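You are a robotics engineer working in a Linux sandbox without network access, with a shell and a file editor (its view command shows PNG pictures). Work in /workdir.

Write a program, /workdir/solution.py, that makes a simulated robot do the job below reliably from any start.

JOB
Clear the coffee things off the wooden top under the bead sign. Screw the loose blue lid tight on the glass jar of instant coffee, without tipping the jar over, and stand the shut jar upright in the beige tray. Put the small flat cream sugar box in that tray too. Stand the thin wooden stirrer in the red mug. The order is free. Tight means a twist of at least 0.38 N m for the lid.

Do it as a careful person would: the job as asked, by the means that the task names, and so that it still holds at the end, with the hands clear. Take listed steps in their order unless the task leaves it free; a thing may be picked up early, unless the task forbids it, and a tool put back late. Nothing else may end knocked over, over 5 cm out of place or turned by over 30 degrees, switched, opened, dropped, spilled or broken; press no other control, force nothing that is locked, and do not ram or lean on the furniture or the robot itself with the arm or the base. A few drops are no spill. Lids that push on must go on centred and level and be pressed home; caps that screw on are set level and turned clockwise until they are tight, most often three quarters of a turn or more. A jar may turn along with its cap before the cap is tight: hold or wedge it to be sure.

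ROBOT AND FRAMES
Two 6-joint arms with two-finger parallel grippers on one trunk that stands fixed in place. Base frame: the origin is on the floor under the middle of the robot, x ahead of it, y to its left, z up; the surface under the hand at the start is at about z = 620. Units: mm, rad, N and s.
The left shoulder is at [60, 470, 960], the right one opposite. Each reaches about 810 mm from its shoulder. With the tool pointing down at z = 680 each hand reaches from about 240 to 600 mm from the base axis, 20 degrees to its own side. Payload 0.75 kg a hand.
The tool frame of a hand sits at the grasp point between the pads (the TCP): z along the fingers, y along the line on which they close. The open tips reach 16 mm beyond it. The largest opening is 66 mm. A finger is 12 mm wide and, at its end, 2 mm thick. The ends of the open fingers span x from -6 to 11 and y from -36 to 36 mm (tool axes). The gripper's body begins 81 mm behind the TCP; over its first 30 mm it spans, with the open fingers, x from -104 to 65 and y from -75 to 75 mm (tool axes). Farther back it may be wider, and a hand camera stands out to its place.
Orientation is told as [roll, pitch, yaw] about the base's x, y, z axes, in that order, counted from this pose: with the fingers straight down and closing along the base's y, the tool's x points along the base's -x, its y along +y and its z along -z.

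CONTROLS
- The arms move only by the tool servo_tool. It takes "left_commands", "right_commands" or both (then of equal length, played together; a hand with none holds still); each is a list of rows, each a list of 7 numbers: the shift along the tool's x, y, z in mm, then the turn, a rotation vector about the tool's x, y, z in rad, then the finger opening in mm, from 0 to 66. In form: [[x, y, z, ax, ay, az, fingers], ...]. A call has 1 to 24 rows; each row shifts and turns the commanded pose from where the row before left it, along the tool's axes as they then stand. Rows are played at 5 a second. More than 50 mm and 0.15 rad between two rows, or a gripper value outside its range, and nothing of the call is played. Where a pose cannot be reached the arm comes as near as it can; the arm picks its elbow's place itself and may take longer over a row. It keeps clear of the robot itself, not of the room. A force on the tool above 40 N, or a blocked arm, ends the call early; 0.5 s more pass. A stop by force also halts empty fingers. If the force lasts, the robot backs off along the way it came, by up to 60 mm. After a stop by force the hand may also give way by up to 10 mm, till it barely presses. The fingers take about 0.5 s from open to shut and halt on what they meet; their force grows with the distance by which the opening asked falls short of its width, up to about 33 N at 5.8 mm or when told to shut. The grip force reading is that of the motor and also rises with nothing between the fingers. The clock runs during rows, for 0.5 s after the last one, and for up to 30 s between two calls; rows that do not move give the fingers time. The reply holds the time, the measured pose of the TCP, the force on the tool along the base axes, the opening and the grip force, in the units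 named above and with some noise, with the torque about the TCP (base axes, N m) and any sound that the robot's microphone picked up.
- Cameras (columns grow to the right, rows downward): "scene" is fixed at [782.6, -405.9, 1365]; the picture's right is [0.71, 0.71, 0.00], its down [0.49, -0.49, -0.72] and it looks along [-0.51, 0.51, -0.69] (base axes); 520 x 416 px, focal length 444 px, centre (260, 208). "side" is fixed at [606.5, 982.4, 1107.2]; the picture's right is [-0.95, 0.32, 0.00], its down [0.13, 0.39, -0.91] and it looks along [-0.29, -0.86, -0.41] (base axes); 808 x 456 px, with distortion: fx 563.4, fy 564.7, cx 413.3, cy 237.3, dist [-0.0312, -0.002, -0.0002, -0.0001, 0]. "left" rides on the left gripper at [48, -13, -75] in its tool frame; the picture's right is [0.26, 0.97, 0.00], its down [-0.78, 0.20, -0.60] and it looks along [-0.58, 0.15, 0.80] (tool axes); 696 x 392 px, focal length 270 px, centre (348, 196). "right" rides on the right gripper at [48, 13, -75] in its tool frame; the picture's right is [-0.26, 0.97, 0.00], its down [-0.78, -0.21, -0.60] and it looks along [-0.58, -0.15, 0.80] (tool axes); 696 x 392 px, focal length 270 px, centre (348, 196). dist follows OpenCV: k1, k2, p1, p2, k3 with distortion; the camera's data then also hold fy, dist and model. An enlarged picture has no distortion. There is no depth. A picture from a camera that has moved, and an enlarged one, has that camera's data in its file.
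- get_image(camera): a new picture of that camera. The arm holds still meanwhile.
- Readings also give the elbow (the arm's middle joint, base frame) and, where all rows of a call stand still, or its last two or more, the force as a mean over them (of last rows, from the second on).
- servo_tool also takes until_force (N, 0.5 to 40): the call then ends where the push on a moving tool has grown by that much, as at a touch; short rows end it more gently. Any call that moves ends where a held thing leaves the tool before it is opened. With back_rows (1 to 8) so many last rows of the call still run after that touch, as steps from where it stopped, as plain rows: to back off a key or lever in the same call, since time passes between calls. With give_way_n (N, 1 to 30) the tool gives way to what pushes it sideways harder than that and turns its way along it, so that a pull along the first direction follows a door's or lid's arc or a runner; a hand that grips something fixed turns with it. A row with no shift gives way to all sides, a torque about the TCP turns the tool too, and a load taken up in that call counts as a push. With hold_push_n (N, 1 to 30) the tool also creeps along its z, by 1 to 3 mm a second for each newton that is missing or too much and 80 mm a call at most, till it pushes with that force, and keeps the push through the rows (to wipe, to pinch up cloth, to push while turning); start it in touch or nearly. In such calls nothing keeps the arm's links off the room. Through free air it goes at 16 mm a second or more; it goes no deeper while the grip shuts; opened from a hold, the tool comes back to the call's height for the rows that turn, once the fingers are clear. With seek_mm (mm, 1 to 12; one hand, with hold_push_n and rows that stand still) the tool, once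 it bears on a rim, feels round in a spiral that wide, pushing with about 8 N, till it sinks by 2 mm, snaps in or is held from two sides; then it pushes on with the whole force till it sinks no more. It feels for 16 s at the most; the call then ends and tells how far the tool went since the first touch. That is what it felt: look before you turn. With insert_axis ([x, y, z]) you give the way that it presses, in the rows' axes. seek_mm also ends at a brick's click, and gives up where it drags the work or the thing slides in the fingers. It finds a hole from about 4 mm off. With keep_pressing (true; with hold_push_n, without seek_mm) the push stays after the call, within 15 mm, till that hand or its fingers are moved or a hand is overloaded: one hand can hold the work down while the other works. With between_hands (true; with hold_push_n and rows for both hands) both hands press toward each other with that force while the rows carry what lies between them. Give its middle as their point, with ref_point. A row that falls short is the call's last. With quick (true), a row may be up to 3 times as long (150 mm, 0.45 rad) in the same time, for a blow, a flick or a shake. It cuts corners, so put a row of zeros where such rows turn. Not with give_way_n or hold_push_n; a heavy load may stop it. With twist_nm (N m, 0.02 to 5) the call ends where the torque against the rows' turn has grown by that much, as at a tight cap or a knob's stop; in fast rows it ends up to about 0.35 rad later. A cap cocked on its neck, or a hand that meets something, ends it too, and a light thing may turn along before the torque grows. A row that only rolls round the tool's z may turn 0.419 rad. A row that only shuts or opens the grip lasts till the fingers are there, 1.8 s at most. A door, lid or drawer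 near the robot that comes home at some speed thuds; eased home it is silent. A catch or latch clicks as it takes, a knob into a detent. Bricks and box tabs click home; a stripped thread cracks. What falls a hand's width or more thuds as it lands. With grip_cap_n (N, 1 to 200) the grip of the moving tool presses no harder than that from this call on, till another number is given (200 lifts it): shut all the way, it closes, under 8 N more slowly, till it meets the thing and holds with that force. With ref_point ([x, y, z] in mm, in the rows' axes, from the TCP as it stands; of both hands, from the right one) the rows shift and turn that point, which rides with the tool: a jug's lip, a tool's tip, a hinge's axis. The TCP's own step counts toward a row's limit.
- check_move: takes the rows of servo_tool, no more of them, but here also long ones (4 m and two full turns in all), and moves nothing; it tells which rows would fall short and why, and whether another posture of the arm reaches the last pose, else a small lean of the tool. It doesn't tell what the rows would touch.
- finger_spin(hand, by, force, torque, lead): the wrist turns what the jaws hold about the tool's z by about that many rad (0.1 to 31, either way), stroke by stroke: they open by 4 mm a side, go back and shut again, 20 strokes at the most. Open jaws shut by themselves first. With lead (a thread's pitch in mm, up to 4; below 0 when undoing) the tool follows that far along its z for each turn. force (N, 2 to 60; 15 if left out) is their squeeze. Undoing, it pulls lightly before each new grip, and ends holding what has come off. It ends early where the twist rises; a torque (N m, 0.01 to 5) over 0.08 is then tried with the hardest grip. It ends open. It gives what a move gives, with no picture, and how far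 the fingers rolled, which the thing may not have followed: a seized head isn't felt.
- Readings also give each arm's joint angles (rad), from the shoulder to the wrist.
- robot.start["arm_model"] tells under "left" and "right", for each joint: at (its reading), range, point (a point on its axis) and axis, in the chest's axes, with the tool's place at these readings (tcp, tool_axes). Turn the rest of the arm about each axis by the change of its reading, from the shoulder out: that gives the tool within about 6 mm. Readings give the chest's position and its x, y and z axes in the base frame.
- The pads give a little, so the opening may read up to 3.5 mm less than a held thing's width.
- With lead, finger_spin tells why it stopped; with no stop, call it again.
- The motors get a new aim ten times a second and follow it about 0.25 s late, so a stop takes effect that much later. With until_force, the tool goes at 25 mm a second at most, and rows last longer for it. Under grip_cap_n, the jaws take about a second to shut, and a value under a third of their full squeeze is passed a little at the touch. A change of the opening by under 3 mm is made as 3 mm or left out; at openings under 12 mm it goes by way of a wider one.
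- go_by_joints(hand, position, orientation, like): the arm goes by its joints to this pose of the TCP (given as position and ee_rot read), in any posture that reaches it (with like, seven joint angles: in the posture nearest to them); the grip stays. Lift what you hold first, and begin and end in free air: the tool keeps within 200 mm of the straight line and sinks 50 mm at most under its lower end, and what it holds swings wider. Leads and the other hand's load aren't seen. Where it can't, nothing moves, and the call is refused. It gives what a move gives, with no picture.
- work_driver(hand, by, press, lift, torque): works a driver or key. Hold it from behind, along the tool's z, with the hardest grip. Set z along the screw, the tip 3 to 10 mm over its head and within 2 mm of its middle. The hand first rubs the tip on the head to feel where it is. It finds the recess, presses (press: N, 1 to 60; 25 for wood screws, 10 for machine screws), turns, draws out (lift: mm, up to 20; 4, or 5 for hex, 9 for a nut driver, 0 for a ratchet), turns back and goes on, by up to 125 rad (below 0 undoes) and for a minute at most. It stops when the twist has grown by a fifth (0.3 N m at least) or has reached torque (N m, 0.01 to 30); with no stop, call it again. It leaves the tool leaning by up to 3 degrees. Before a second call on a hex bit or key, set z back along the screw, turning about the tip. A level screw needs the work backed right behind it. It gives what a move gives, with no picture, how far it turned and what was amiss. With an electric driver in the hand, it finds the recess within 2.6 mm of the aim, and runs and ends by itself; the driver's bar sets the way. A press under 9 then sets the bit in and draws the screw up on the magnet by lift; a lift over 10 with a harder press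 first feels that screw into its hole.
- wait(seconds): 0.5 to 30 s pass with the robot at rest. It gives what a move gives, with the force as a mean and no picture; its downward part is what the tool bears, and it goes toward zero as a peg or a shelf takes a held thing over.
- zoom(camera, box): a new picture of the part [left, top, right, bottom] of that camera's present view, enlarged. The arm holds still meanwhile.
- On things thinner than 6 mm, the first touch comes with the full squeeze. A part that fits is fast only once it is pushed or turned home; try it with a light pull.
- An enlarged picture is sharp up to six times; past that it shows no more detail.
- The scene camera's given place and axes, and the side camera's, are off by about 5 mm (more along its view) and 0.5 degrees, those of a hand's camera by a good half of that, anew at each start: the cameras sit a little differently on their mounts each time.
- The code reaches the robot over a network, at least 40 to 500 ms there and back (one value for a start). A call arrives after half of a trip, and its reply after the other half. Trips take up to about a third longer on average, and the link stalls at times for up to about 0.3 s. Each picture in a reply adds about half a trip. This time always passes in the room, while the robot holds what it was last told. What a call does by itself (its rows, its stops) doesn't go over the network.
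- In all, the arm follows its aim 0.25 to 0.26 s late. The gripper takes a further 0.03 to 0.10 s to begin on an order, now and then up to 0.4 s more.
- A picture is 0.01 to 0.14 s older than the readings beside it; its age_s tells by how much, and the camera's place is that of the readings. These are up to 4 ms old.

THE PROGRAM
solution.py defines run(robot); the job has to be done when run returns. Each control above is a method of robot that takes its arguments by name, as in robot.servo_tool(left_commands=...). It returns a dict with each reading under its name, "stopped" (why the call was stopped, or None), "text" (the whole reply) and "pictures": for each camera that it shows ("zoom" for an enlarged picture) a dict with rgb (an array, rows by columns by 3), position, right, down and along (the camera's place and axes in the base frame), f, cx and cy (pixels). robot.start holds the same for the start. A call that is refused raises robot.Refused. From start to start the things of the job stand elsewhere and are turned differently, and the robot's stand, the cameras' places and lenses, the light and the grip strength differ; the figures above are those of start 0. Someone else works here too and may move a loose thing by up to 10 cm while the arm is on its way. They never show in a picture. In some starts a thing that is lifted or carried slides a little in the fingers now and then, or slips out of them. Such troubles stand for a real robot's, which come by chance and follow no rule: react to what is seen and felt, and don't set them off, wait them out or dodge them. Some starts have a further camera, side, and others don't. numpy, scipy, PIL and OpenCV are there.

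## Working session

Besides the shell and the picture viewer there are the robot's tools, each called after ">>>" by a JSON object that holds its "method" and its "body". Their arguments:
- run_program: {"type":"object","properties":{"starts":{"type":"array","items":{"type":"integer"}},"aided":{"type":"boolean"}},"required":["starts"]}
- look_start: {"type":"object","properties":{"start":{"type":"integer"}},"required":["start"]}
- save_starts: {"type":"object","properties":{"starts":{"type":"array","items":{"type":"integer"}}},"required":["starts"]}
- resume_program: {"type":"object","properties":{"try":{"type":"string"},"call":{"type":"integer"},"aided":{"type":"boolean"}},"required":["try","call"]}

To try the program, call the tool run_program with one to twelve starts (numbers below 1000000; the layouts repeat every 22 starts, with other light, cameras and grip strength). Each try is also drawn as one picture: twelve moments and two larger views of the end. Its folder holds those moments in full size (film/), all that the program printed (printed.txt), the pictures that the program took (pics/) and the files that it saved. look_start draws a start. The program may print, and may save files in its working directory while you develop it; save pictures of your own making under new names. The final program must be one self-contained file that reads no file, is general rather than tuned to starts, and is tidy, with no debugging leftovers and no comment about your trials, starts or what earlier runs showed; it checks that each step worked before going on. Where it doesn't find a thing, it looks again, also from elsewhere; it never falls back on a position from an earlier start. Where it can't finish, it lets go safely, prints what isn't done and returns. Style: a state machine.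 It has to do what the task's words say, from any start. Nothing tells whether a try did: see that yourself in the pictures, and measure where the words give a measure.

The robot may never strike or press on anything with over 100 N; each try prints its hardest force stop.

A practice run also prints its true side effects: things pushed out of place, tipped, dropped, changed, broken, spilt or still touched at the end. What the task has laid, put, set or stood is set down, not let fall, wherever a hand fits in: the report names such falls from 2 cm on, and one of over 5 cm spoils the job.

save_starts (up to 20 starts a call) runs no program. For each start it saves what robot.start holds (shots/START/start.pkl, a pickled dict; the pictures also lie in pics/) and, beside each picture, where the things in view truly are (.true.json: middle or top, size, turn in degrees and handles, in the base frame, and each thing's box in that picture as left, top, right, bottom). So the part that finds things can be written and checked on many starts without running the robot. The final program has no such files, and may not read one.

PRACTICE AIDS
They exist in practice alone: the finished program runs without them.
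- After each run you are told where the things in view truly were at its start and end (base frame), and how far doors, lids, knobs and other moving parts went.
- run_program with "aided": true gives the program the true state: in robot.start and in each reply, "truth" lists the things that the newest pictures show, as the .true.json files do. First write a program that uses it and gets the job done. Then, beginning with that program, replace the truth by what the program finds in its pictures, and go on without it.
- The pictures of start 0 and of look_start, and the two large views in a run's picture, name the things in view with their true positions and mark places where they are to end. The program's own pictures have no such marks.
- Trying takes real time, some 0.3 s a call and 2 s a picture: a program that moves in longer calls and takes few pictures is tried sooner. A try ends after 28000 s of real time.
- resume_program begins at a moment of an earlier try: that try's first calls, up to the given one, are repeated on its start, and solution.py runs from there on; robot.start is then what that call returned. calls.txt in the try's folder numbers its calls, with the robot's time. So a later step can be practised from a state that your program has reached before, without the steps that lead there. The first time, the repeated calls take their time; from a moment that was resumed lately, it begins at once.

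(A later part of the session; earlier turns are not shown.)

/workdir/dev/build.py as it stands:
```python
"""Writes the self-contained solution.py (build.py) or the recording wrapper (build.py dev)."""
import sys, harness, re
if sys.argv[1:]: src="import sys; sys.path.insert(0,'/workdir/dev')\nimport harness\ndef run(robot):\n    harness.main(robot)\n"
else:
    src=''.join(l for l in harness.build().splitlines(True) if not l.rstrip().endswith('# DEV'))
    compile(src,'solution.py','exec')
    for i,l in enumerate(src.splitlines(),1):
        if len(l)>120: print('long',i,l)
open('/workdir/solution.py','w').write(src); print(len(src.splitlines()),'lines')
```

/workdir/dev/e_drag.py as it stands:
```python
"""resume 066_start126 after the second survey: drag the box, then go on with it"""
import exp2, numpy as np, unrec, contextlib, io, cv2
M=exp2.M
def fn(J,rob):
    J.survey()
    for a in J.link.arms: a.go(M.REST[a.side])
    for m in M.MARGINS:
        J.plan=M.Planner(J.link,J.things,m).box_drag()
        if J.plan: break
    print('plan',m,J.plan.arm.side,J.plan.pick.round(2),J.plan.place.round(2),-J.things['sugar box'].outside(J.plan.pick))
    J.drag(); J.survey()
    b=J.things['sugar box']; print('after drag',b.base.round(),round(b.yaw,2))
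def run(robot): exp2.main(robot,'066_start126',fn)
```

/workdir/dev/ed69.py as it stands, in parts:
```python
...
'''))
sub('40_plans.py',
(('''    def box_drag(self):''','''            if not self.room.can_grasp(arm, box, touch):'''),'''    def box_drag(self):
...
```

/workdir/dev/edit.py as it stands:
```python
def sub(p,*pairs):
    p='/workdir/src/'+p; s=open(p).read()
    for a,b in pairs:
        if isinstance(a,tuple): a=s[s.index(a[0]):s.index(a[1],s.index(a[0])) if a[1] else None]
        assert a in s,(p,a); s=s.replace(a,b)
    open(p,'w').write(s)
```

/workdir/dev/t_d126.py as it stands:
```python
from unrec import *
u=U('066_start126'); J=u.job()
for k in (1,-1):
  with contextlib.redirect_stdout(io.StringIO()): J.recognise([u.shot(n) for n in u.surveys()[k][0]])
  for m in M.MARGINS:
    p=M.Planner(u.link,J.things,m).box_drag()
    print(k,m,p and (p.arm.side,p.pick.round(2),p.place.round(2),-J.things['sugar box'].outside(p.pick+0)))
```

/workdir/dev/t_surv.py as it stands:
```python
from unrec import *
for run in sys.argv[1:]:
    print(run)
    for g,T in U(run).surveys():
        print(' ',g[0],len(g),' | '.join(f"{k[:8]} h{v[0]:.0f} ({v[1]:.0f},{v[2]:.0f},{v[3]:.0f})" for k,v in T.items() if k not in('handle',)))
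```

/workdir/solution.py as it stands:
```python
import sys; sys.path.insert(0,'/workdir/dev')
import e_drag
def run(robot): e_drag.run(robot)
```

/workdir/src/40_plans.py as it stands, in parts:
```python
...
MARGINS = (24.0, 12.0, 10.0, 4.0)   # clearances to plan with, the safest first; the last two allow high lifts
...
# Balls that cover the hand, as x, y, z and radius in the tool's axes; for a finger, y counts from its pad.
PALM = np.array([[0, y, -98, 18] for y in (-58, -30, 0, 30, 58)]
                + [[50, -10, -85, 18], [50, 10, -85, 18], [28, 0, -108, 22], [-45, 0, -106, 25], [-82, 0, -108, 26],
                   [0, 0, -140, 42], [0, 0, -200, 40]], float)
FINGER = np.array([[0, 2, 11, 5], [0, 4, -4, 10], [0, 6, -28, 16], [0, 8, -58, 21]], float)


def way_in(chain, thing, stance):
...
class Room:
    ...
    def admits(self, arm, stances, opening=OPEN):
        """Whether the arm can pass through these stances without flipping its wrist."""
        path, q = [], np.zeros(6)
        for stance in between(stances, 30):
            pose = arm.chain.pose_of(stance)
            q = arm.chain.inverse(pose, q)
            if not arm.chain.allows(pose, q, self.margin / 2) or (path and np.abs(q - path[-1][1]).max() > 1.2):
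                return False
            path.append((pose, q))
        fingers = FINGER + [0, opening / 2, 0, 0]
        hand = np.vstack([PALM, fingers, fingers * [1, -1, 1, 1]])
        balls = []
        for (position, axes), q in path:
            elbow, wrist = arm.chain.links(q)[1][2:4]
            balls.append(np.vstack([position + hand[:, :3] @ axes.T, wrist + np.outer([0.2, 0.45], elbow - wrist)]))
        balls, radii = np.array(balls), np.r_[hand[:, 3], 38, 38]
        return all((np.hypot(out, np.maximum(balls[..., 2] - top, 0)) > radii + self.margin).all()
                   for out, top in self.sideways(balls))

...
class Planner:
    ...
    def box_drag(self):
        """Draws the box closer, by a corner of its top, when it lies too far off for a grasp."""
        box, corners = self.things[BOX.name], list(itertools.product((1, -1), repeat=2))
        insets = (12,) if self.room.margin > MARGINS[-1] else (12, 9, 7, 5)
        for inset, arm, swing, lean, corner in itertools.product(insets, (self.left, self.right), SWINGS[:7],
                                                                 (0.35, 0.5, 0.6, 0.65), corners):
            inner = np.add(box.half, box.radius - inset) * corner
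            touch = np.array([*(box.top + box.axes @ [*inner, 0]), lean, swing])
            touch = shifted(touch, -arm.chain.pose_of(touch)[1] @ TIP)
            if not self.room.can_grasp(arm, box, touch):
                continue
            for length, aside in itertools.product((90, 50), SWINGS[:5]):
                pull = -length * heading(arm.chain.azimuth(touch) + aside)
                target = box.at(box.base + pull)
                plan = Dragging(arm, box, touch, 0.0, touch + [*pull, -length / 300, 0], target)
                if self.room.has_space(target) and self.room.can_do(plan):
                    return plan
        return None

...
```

View /workdir/dev/t.png

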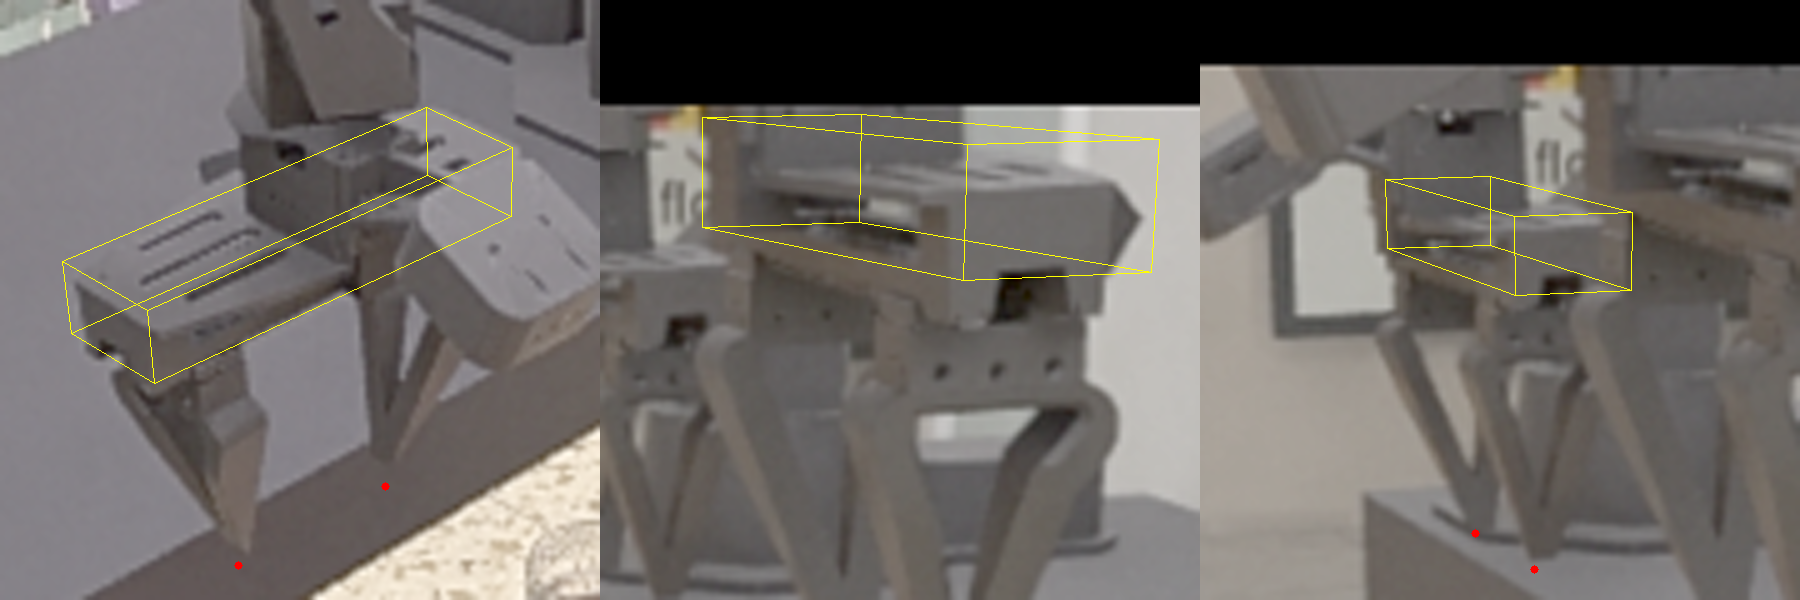

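```bash
cd /workdir/dev; python3 t_plan.py | sed 's/ *[0-9]*s$//' > plan_old.txt; cat > ed70.py <<'E'
from edit import sub
sub('40_plans.py',
('''PALM = np.array([[0, y, -98, 18] for y in (-58, -30, 0, 30, 58)]
''','''PALM = np.array([[0, y, -98, 18] for y in (-30, 0, 30)] + [[x, y, -91, 13] for x in (-10, 10) for y in (-65, -45, 45, 65)]
'''.replace('for y in (-30, 0, 30)] + ','for y in (-30, 0, 30)]\n                + ')),
('''        insets = (12,) if self.room.margin > MARGINS[-1] else (12, 9, 7, 5)
''','''        insets = (12, 9, 7) if self.room.margin > MARGINS[-1] else (12, 9, 7, 5)
'''))
E
python3 ed70.py; (timeout 500 python3 t_far.py 8 | tail -1 > far.txt &); python3 t_plan.py | sed 's/ *[0-9]*s$//' > plan_new.txt; diff plan_old.txt plan_new.txt | grep "^[<>]" | cut -c1-190; python3 t_d126.py; while pgrep -f t_far.py >/dev/null; do sleep 3; done; cat far.txt
```

```text
< 0 24 l sug l0.6 h70 | 4 l jar l0.0 h18 | 4 cap | 24 l jar l0.0 h70 | 12 r sti l0.0 h300
< 1 24 l jar l0.0 h18 | 24 r lid l0.0 h18 | 24 cap | 24 l jar l0.0 h70 | 12 l sug l0.5 h58 | 24 r sti l-0.3 h300
< 2 24 l sug l0.3 h70 | 24 l jar l0.0 h18 | 24 r lid l0.0 h18 | 24 cap | 24 l jar l0.0 h70 | 24 r sti l-0.3 h300
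< 3 24 l sug l0.2 h70 | 24 l jar l0.0 h18 | 24 r lid l0.0 h18 | 24 cap | 24 l jar l0.0 h70 | 24 r sti l-0.3 h300
< 4 24 l jar l0.2 h18 | 24 r lid l0.0 h18 | 24 cap | 24 l jar l0.2 h70 | 24 r sug l0.5 h18 | 12 l sug l0.0 h58 | 24 r sti l-0.3 h300
< 5 24 l sug l0.5 h70 | 24 l jar l0.0 h18 | 24 r lid l0.0 h18 | 24 cap | 24 l jar l0.0 h70 | 4 r sti l0.0 h300
< 6 24 l sug l0.2 h70 | 24 l jar l0.0 h18 | 24 r lid l0.0 h18 | 24 cap | 24 l jar l0.0 h70 | 12 r sti l-0.1 h300
> 0 24 l sug l0.6 h70 | 4 l jar l0.0 h18 | 4 l lid l0.2 h18 | 4 cap | 24 l jar l0.0 h70 | 4 r sti l0.0 h300
> 1 24 l jar l0.0 h18 | 24 r lid l0.0 h58 | 24 cap | 24 l jar l0.0 h70 | 12 l sug l0.5 h58 | 24 r sti l-0.3 h300
> 2 24 l sug l0.3 h70 | 24 l jar l0.0 h18 | 24 r lid l0.0 h70 | 24 cap | 24 l jar l0.0 h70 | 24 r sti l-0.3 h300
> 3 24 l sug l0.3 h70 | 24 l jar l0.0 h18 | 24 r lid l0.0 h58 | 24 cap | 24 l jar l0.0 h70 | 24 r sti l-0.3 h300
> 4 24 l jar l0.2 h18 | 24 r lid l0.0 h18 | 24 cap | 24 l jar l0.2 h70 | 24 r sug l0.3 h18 | 12 l sug l0.0 h58 | 24 r sti l-0.3 h300
> 5 24 l sug l0.5 h70 | 24 l jar l0.0 h18 | 24 r lid l0.0 h58 | 24 cap | 24 l jar l0.0 h70 | 4 r sti l0.0 h300
> 6 24 l sug l0.2 h70 | 24 l jar l0.0 h18 | 24 r lid l0.0 h58 | 24 cap | 24 l jar l0.0 h70 | 12 r sti l-0.1 h300
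< 8 24 l sug l0.6 h70 | 24 l jar l0.0 h18 | 24 r lid l0.0 h18 | 24 cap | 24 l jar l0.0 h70 | 24 r sti l-0.3 h300
< 9 24 l jar l0.2 h18 | 24 r lid l0.0 h18 | 24 cap | 24 l jar l0.0 h70 | 12 l sug l0.5 h58 | 24 r sti l-0.3 h300
> 8 24 l sug l0.6 h70 | 24 l jar l0.0 h18 | 24 r lid l0.0 h85 | 24 cap | 24 l jar l0.0 h70 | 24 r sti l-0.3 h300
> 9 24 l jar l0.2 h18 | 24 r lid l0.0 h58 | 24 cap | 24 l jar l0.0 h70 | 12 l sug l0.5 h58 | 24 r sti l-0.3 h300
< 11 12 r jar l0.5 h18 | 12 r lid l0.0 h18 | 12 cap | 24 l jar l0.0 h70 | 24 r sug l0.6 h18 | 12 l sug l0.0 h58 | 24 r sti l-0.1 h300
< 12 12 l jar l0.0 h18 | 12 cap | 24 l jar l0.0 h70 | 12 l sug l0.2 h58 | 12 r sti l0.2 h300
< 13 24 l sug l0.5 h70 | 24 l jar l0.0 h58 | 24 r lid l0.0 h18 | 24 cap | 24 l jar l0.0 h70 | 24 r sti l-0.3 h300
< 14 24 l sug l0.3 h70 | 24 l jar l0.0 h18 | 24 r lid l0.0 h18 | 24 cap | 24 l jar l0.0 h70 | 24 r sti l-0.3 h300
> 11 12 r jar l0.5 h18 | 12 r lid l0.0 h18 | 12 cap | 24 l jar l0.0 h70 | 24 r sug l0.6 h18 | 12 l sug l0.0 h58 | 12 r sti l-0.1 h300
> 12 12 l jar l0.0 h18 | 12 r lid l0.3 h18 | 12 cap | 24 l jar l0.0 h70 | 12 l sug l0.2 h58 | 12 r sti l0.2 h300
> 13 24 l sug l0.5 h70 | 24 l jar l0.0 h58 | 24 r lid l0.0 h58 | 24 cap | 24 l jar l0.0 h70 | 24 r sti l-0.3 h300
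> 14 24 l sug l0.3 h70 | 24 l jar l0.0 h18 | 24 r lid l0.0 h58 | 24 cap | 24 l jar l0.0 h70 | 24 r sti l-0.3 h300
< 16 24 l sug l0.3 h70 | 24 l jar l0.0 h18 | 24 r lid l0.0 h18 | 24 cap | 24 l jar l0.0 h70 | 24 r sti l-0.3 h300
> 16 24 l sug l0.3 h70 | 24 l jar l0.0 h18 | 24 r lid l0.0 h58 | 24 cap | 24 l jar l0.0 h70 | 24 r sti l-0.3 h300
< 20 24 l sug l0.0 h70 | 24 l jar l0.0 h18 | 24 r lid l0.0 h18 | 24 cap | 24 l jar l0.0 h70 | 24 r sti l-0.3 h300
< 21 24 l jar l0.5 h18 | 24 r lid l0.0 h18 | 24 cap | 24 l jar l0.0 h70 | 12 r sug l0.2 h18 | 12 l sug l0.0 h58 | 24 r sti l-0.3 h300
> 20 24 l sug l0.0 h70 | 24 l jar l0.0 h18 | 24 r lid l0.0 h58 | 24 cap | 24 l jar l0.0 h70 | 24 r sti l-0.3 h300
> 21 24 l jar l0.5 h18 | 24 r lid l0.0 h18 | 24 cap | 24 l jar l0.0 h70 | 10 r sug l0.3 h18 | 12 l sug l0.0 h58 | 24 r sti l-0.3 h300
1 24.0 None
1 12.0 None
1 10.0 None
1 4.0 ('right', array([515.93,  -5.66, 642.22,   0.65,   0.  ]), array([425.99,  -8.86, 642.22,   0.35,   0.  ]), np.float64(9.907939459893672))
-1 24.0 None
-1 12.0 None
-1 10.0 None
-1 4.0 ('right', array([515.79,  -5.4 , 642.22,   0.65,   0.  ]), array([425.85,  -8.65, 642.22,   0.35,   0.  ]), np.float64(9.893555921104578))
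17 of 176 [653. 655. 668. 671. 677. 678. 679. 680. 681. 682. 682. 686. 686. 689. 689. 698. 700.]
```

```bash
cd /workdir/dev; cat > ed71.py <<'E'
from edit import sub
sub('40_plans.py',
('''PALM = np.array([[0, y, -98, 18] for y in (-30, 0, 30)]
                + [[x, y, -91, 13] for x in (-10, 10) for y in (-65, -45, 45, 65)]
''','''PALM = np.array([[0, y, -98, 18] for y in (-58, -30, 0, 30, 58)]
'''),
('''[0, 8, -58, 21]], float)
''','''[0, 8, -58, 21]], float)
CORNERS = np.array([[x, y, -81, 3] for x in (-20, 20) for y in (-75, 75)], float)     # these need no further margin
'''),
('''        hand = np.vstack([PALM, fingers, fingers * [1, -1, 1, 1]])
''','''        hand = np.vstack([PALM, fingers, fingers * [1, -1, 1, 1], CORNERS - [0, 0, 0, self.margin]])
'''))
E
python3 ed71.py; (timeout 500 python3 t_far.py 8 | tail -1 > far.txt &); python3 t_plan.py | sed 's/ *[0-9]*s$//' > plan_new.txt; diff plan_old.txt plan_new.txt | grep "^[<>]" | cut -c1-190; python3 t_d126.py | tail -1; while pgrep -f t_far.py >/dev/null; do sleep 3; done; cat far.txt
```

```text
-1 4.0 ('right', array([515.79,  -5.4 , 642.22,   0.65,   0.  ]), array([425.85,  -8.65, 642.22,   0.35,   0.  ]), np.float64(9.893555921104578))
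17 of 176 [653. 655. 668. 671. 677. 678. 679. 680. 681. 682. 682. 686. 686. 689. 689. 698. 700.]
```

```bash
cd /workdir; python3 dev/build.py; cp solution.py dev/solution_069.py; cd dev; cat t_mover.py; (for n in stirrer jar lid mug tray; do echo "== $n"; timeout 900 python3 t_mover.py $n 2; done > mover.txt 2>&1 &); timeout 300 python3 t_surv.py 066_start118 066_start117 | cut -c1-150
```

```text
1792 lines
"""t_mover.py NAME N: plans on the true layouts with one thing displaced by 60..100 mm"""
from t_plan import *
name,N=sys.argv[1],int(sys.argv[2]); rng=np.random.default_rng(int(sys.argv[3]) if sys.argv[3:] else 0); bad=n=0; t0=time.time()
for s in range(22):
    for k in range(N):
        W=world(s); t=W[name]
        while True:
            u=t.at(t.base+rng.uniform(60,100)*M.heading(rng.uniform(0,7)))
            if u.x-u.size*.6>225 and u.y>-440 and all(o.outside(u.ring(0)).min()>8 and u.outside(o.ring(0)).min()>8 for o in W.values() if o.name!=name and not(name=='mug' and o.name=='handle')): break
        W[name]=u
        if name=='mug': W['handle']=W['handle'].at(W['handle'].base+u.base-t.base)
        out,undone=play(W); n+=1
        if undone: bad+=1; print(s,name,u.base[:2].round(),'yaw %.0f'%np.degrees(u.yaw),'L%.0f R%.0f'%(M.apart(u.base,(60,470)),M.apart(u.base,(60,-470))),[x.split()[2] for x in undone],flush=True)
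print(name,bad,'of',n,'%.0fs'%(time.time()-t0))
066_start118
  5 16 tray h40 (366,315,620) | mug h95 (450,-103,620) | jar h163 (339,103,620) | lid h26 (316,-35,620) | sugar bo h12 (609,185,620) | stirrer h4 (325
  88 8 tray h40 (365,317,620) | mug h95 (451,-103,620) | jar h163 (339,107,620) | lid h26 (316,-35,620) | sugar bo h12 (310,308,624) | stirrer h4 (325
  144 8 tray h40 (365,317,620) | mug h95 (451,-103,620) | jar h163 (348,105,620) | lid h26 (316,-35,620) | sugar bo h12 (311,308,624) | stirrer h4 (32
  195 8 tray h40 (365,317,620) | mug h95 (451,-103,620) | jar h163 (362,104,620) | lid h26 (316,-35,620) | sugar bo h12 (310,308,624) | stirrer h4 (32
  251 8 tray h40 (365,317,620) | mug h95 (451,-103,620) | jar h163 (381,106,620) | lid h26 (316,-35,620) | sugar bo h12 (310,309,624) | stirrer h4 (32
  306 8 tray h40 (365,317,620) | mug h95 (451,-103,620) | jar h163 (381,106,620) | lid h26 (303,8,620) | sugar bo h12 (310,308,624) | stirrer h4 (325,
  374 8 tray h40 (365,317,620) | mug h95 (451,-103,620) | jar h167 (381,109,620) | sugar bo h12 (310,308,624) | stirrer h4 (325,-236,620)
  445 8 tray h40 (365,317,620) | mug h95 (451,-103,620) | jar h167 (381,104,620) | sugar bo h12 (310,308,624) | stirrer h4 (325,-236,620)
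  498 8 tray h40 (365,317,620) | mug h95 (451,-103,620) | jar h167 (405,321,624) | sugar bo h12 (311,308,624) | stirrer h4 (325,-236,620)
  535 8 tray h40 (365,317,620) | mug h95 (451,-103,620) | jar h167 (405,321,624) | sugar bo h12 (310,308,624) | stirrer h4 (317,-290,620)
  590 8 tray h40 (365,317,620) | mug h95 (451,-103,620) | jar h167 (405,321,624) | sugar bo h12 (311,308,624) | stirrer h4 (451,-103,626)
066_start117
  5 16 tray h40 (451,342,620) | mug h95 (484,-180,620) | jar h163 (357,118,620) | lid h26 (355,12,620) | sugar bo h12 (554,122,620) | stirrer h4 (359,
  84 8 tray h40 (451,342,620) | mug h95 (485,-181,620) | jar h163 (354,123,620) | lid h26 (355,12,620) | sugar bo h12 (450,275,624) | stirrer h4 (359,
  144 8 tray h40 (451,342,620) | mug h95 (485,-181,620) | jar h163 (377,111,620) | lid h26 (356,12,620) | sugar bo h12 (450,275,624) | stirrer h4 (359
  200 8 tray h40 (451,342,620) | mug h95 (485,-181,620) | jar h163 (377,111,620) | lid h26 (306,5,620) | sugar bo h12 (450,275,624) | stirrer h4 (359,
  266 8 tray h40 (451,342,620) | mug h95 (485,-181,620) | jar h163 (376,110,620) | lid h26 (302,6,620) | sugar bo h12 (450,275,624) | stirrer h4 (359,
  331 8 tray h40 (451,342,620) | mug h95 (485,-181,620) | jar h167 (378,114,620) | sugar bo h12 (450,275,624) | stirrer h4 (359,-197,620)
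  404 8 tray h40 (451,342,620) | mug h95 (484,-181,620) | jar h167 (375,110,620) | sugar bo h12 (450,275,624) | stirrer h4 (359,-197,620)
  458 8 tray h40 (451,342,620) | mug h95 (485,-181,620) | jar h167 (456,397,624) | sugar bo h12 (450,275,624) | stirrer h4 (359,-197,620)
  513 8 tray h40 (451,342,620) | mug h95 (484,-181,620) | jar h167 (457,397,624) | sugar bo h12 (450,275,624) | stirrer h4 (484,-181,626)
```

>>> {"method": "run_program", "body": {"starts": [126,119], "aided": false}}

```text
start 126: the program ran to its end; ended at 593 s after 467 calls; force stops 0; side effects: none; picture: runs/069_start126/film.png
truly, at the start (base frame, mm): coffee jar middle [305.0, 74.0, 701.0], turned -9.0 degrees; wooden stirrer middle [296.0, -305.0, 622.0], turned -46.0 degrees; staff mug0 top [498.0, -151.0, 626.0], turned 32.0 degrees; finished work tray top [392.0, 359.0, 622.0], turned 113.0 degrees; sugar box middle [459.0, 55.0, 626.0], turned 98.0 degrees; finished work tray middle [392.0, 359.0, 640.0], turned 113.0 degrees; lid middle [310.0, -40.0, 633.0], turned -90.0 degrees; button middle [787.0, 327.0, 853.0], turned -105.0 degrees; star charm middle [785.0, 265.0, 853.0], turned 148.0 degrees; button middle [787.0, 361.0, 853.0], turned 131.0 degrees; star charm middle [787.0, 229.0, 853.0], turned -88.0 degrees; round bead middle [787.0, 327.0, 787.0], turned -173.0 degrees; round bead middle [787.0, 424.0, 860.0], turned -122.0 degrees; round bead middle [787.0, 167.0, 860.0], turned 165.0 degrees; button middle [787.0, 264.0, 780.0], turned 80.0 degrees; round bead middle [787.0, 361.0, 787.0], turned 63.0 degrees
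truly, at the end (base frame, mm): coffee jar middle [366.0, 411.0, 705.0], turned 25.0 degrees; wooden stirrer middle [515.0, -143.0, 688.0], turned 37.0 degrees; staff mug0 top [498.0, -151.0, 626.0], turned 32.0 degrees; finished work tray top [392.0, 359.0, 622.0], turned 113.0 degrees; sugar box middle [418.0, 308.0, 630.0], turned 134.0 degrees; lid middle [366.0, 411.0, 777.0], turned 149.0 degrees; finished work tray middle [392.0, 359.0, 640.0], turned 113.0 degrees; mug middle [514.0, -141.0, 668.0], turned 32.0 degrees; capsule machine crank middle [580.0, -630.0, 901.0], turned to 0.0 degrees (shut 0.0, open 1110.0); hopper capsule middle [649.0, -570.0, 1065.0], turned -91.0 degrees
truly, parts that move: top third small parts cabinet drawer slides from 0 (shut) to 125 (open) mm: 0 at the start, 0 to 0 on the way, 0 at the end; top right small parts cabinet drawer slides from 0 (shut) to 125 (open) mm: 0 at the start, 0 to 0 on the way, 0 at the end; top second small parts cabinet drawer slides from 0 (shut) to 125 (open) mm: 0 at the start, 0 to 0 on the way, 0 at the end; second third small parts cabinet drawer slides from 0 (shut) to 125 (open) mm: 0 at the start, 0 to 0 on the way, 0 at the end; second second third small parts cabinet drawer slides from 0 (shut) to 125 (open) mm: 0 at the start, 0 to 0 on the way, 0 at the end; top plan chest drawer slides from 0 (shut) to 613 (open) mm: 0 at the start, 0 to 0 on the way, 0 at the end; capsule machine crank turns from 0 (shut) to 1110 (open) degrees: 0 at the start, 0 to 0 on the way, 0 at the end; top left small parts cabinet drawer slides from 0 (shut) to 125 (open) mm: 0 at the start, 0 to 0 on the way, 0 at the end
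Setback: the stirrer has been moved.
The job is done.

start 119: the program ran to its end; ended at 547 s after 426 calls; force stops 0; side effects: none; picture: runs/069_start119/film.png
truly, at the start (base frame, mm): coffee jar middle [465.0, 99.0, 701.0], turned -27.0 degrees; wooden stirrer middle [372.0, -286.0, 622.0], turned 78.0 degrees; staff mug0 top [506.0, -170.0, 626.0], turned 11.0 degrees; finished work tray top [393.0, 353.0, 622.0], turned 123.0 degrees; sugar box middle [446.0, 6.0, 626.0], turned 84.0 degrees; finished work tray middle [393.0, 353.0, 640.0], turned 123.0 degrees; lid middle [310.0, -40.0, 633.0], turned -90.0 degrees; star charm middle [787.0, 229.0, 853.0], turned -88.0 degrees; star charm middle [785.0, 265.0, 853.0], turned 148.0 degrees; round bead middle [787.0, 167.0, 860.0], turned 165.0 degrees; button middle [787.0, 327.0, 853.0], turned -105.0 degrees; mug middle [524.0, -166.0, 668.0], turned 11.0 degrees; round bead middle [787.0, 133.0, 860.0], turned -71.0 degrees; button middle [787.0, 361.0, 853.0], turned 131.0 degrees; button middle [787.0, 230.0, 780.0], turned -156.0 degrees; button middle [787.0, 264.0, 780.0], turned 80.0 degrees
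truly, at the end (base frame, mm): coffee jar middle [361.0, 407.0, 705.0], turned -17.0 degrees; wooden stirrer middle [521.0, -158.0, 688.0], turned 35.0 degrees; staff mug0 top [506.0, -170.0, 626.0], turned 11.0 degrees; finished work tray top [393.0, 353.0, 622.0], turned 123.0 degrees; sugar box middle [424.0, 336.0, 630.0], turned 159.0 degrees; lid middle [361.0, 407.0, 778.0], turned 166.0 degrees; finished work tray middle [393.0, 353.0, 640.0], turned 123.0 degrees; mug middle [524.0, -166.0, 668.0], turned 11.0 degrees; capsule machine crank middle [580.0, -630.0, 901.0], turned to 0.0 degrees (shut 0.0, open 1110.0)
truly, parts that move: top third small parts cabinet drawer slides from 0 (shut) to 125 (open) mm: 0 at the start, 0 to 0 on the way, 0 at the end; top right small parts cabinet drawer slides from 0 (shut) to 125 (open) mm: 0 at the start, 0 to 0 on the way, 0 at the end; top second small parts cabinet drawer slides from 0 (shut) to 125 (open) mm: 0 at the start, 0 to 0 on the way, 0 at the end; second third small parts cabinet drawer slides from 0 (shut) to 125 (open) mm: 0 at the start, 0 to 0 on the way, 0 at the end; second right small parts cabinet drawer slides from 0 (shut) to 125 (open) mm: 0 at the start, 0 to 0 on the way, 0 at the end; second top third small parts cabinet drawer slides from 0 (shut) to 125 (open) mm: 0 at the start, 0 to 0 on the way, 0 at the end; second top second small parts cabinet drawer slides from 0 (shut) to 125 (open) mm: 0 at the start, 0 to 0 on the way, 0 at the end; top plan chest drawer slides from 0 (shut) to 613 (open) mm: 0 at the start, 0 to 0 on the way, 0 at the end
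The job is done.
```

```bash
cd /workdir/dev; cmp ../solution.py solution_069.py && echo same; pgrep -f t_mover.py; cat mover.txt
```

```text
same
== stirrer
11 stirrer [ 432. -323.] yaw 23 L876 R400 ['stirrer']
stirrer 1 of 44 118s
== jar
jar 0 of 44 102s
== lid
0 lid [371.  67.] yaw -90 L509 R621 ['lid', 'jar']
15 lid [401. 100.] yaw -90 L503 R664 ['lid', 'jar']
15 lid [367.  93.] yaw -90 L486 R641 ['lid', 'jar']
lid 3 of 44 141s
== mug
5 mug [ 374. -196.] yaw -150 L736 R416 ['stirrer']
6 mug [606.   1.] yaw -56 L720 R721 ['stirrer']
11 mug [ 534. -222.] yaw -161 L838 R535 ['sugar']
15 mug [596.  82.] yaw -155 L662 R769 ['stirrer']
20 mug [678. -74.] yaw 113 L823 R734 ['stirrer']
mug 5 of 44 125s
== tray
tray 0 of 44 157s
```

```bash
cd /workdir; ls; wc -l solution.py src/*.py; python3 dev/build.py; cmp solution.py dev/solution_069.py && echo same; ls runs | tail -5; df -h /workdir | tail -1
```

```text
dev
pics
rec
runs
shots
solution.py
src
src_065
start0
  1792 solution.py
   346 src/10_base.py
   171 src/20_camera.py
   399 src/30_things.py
   374 src/40_plans.py
   361 src/50_skills.py
   167 src/60_job.py
  3610 total
1792 lines
same
066_start127
067_start126
068_start126
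069_start119
069_start126
/dev/vda        252G   12G   70G  15% /
```

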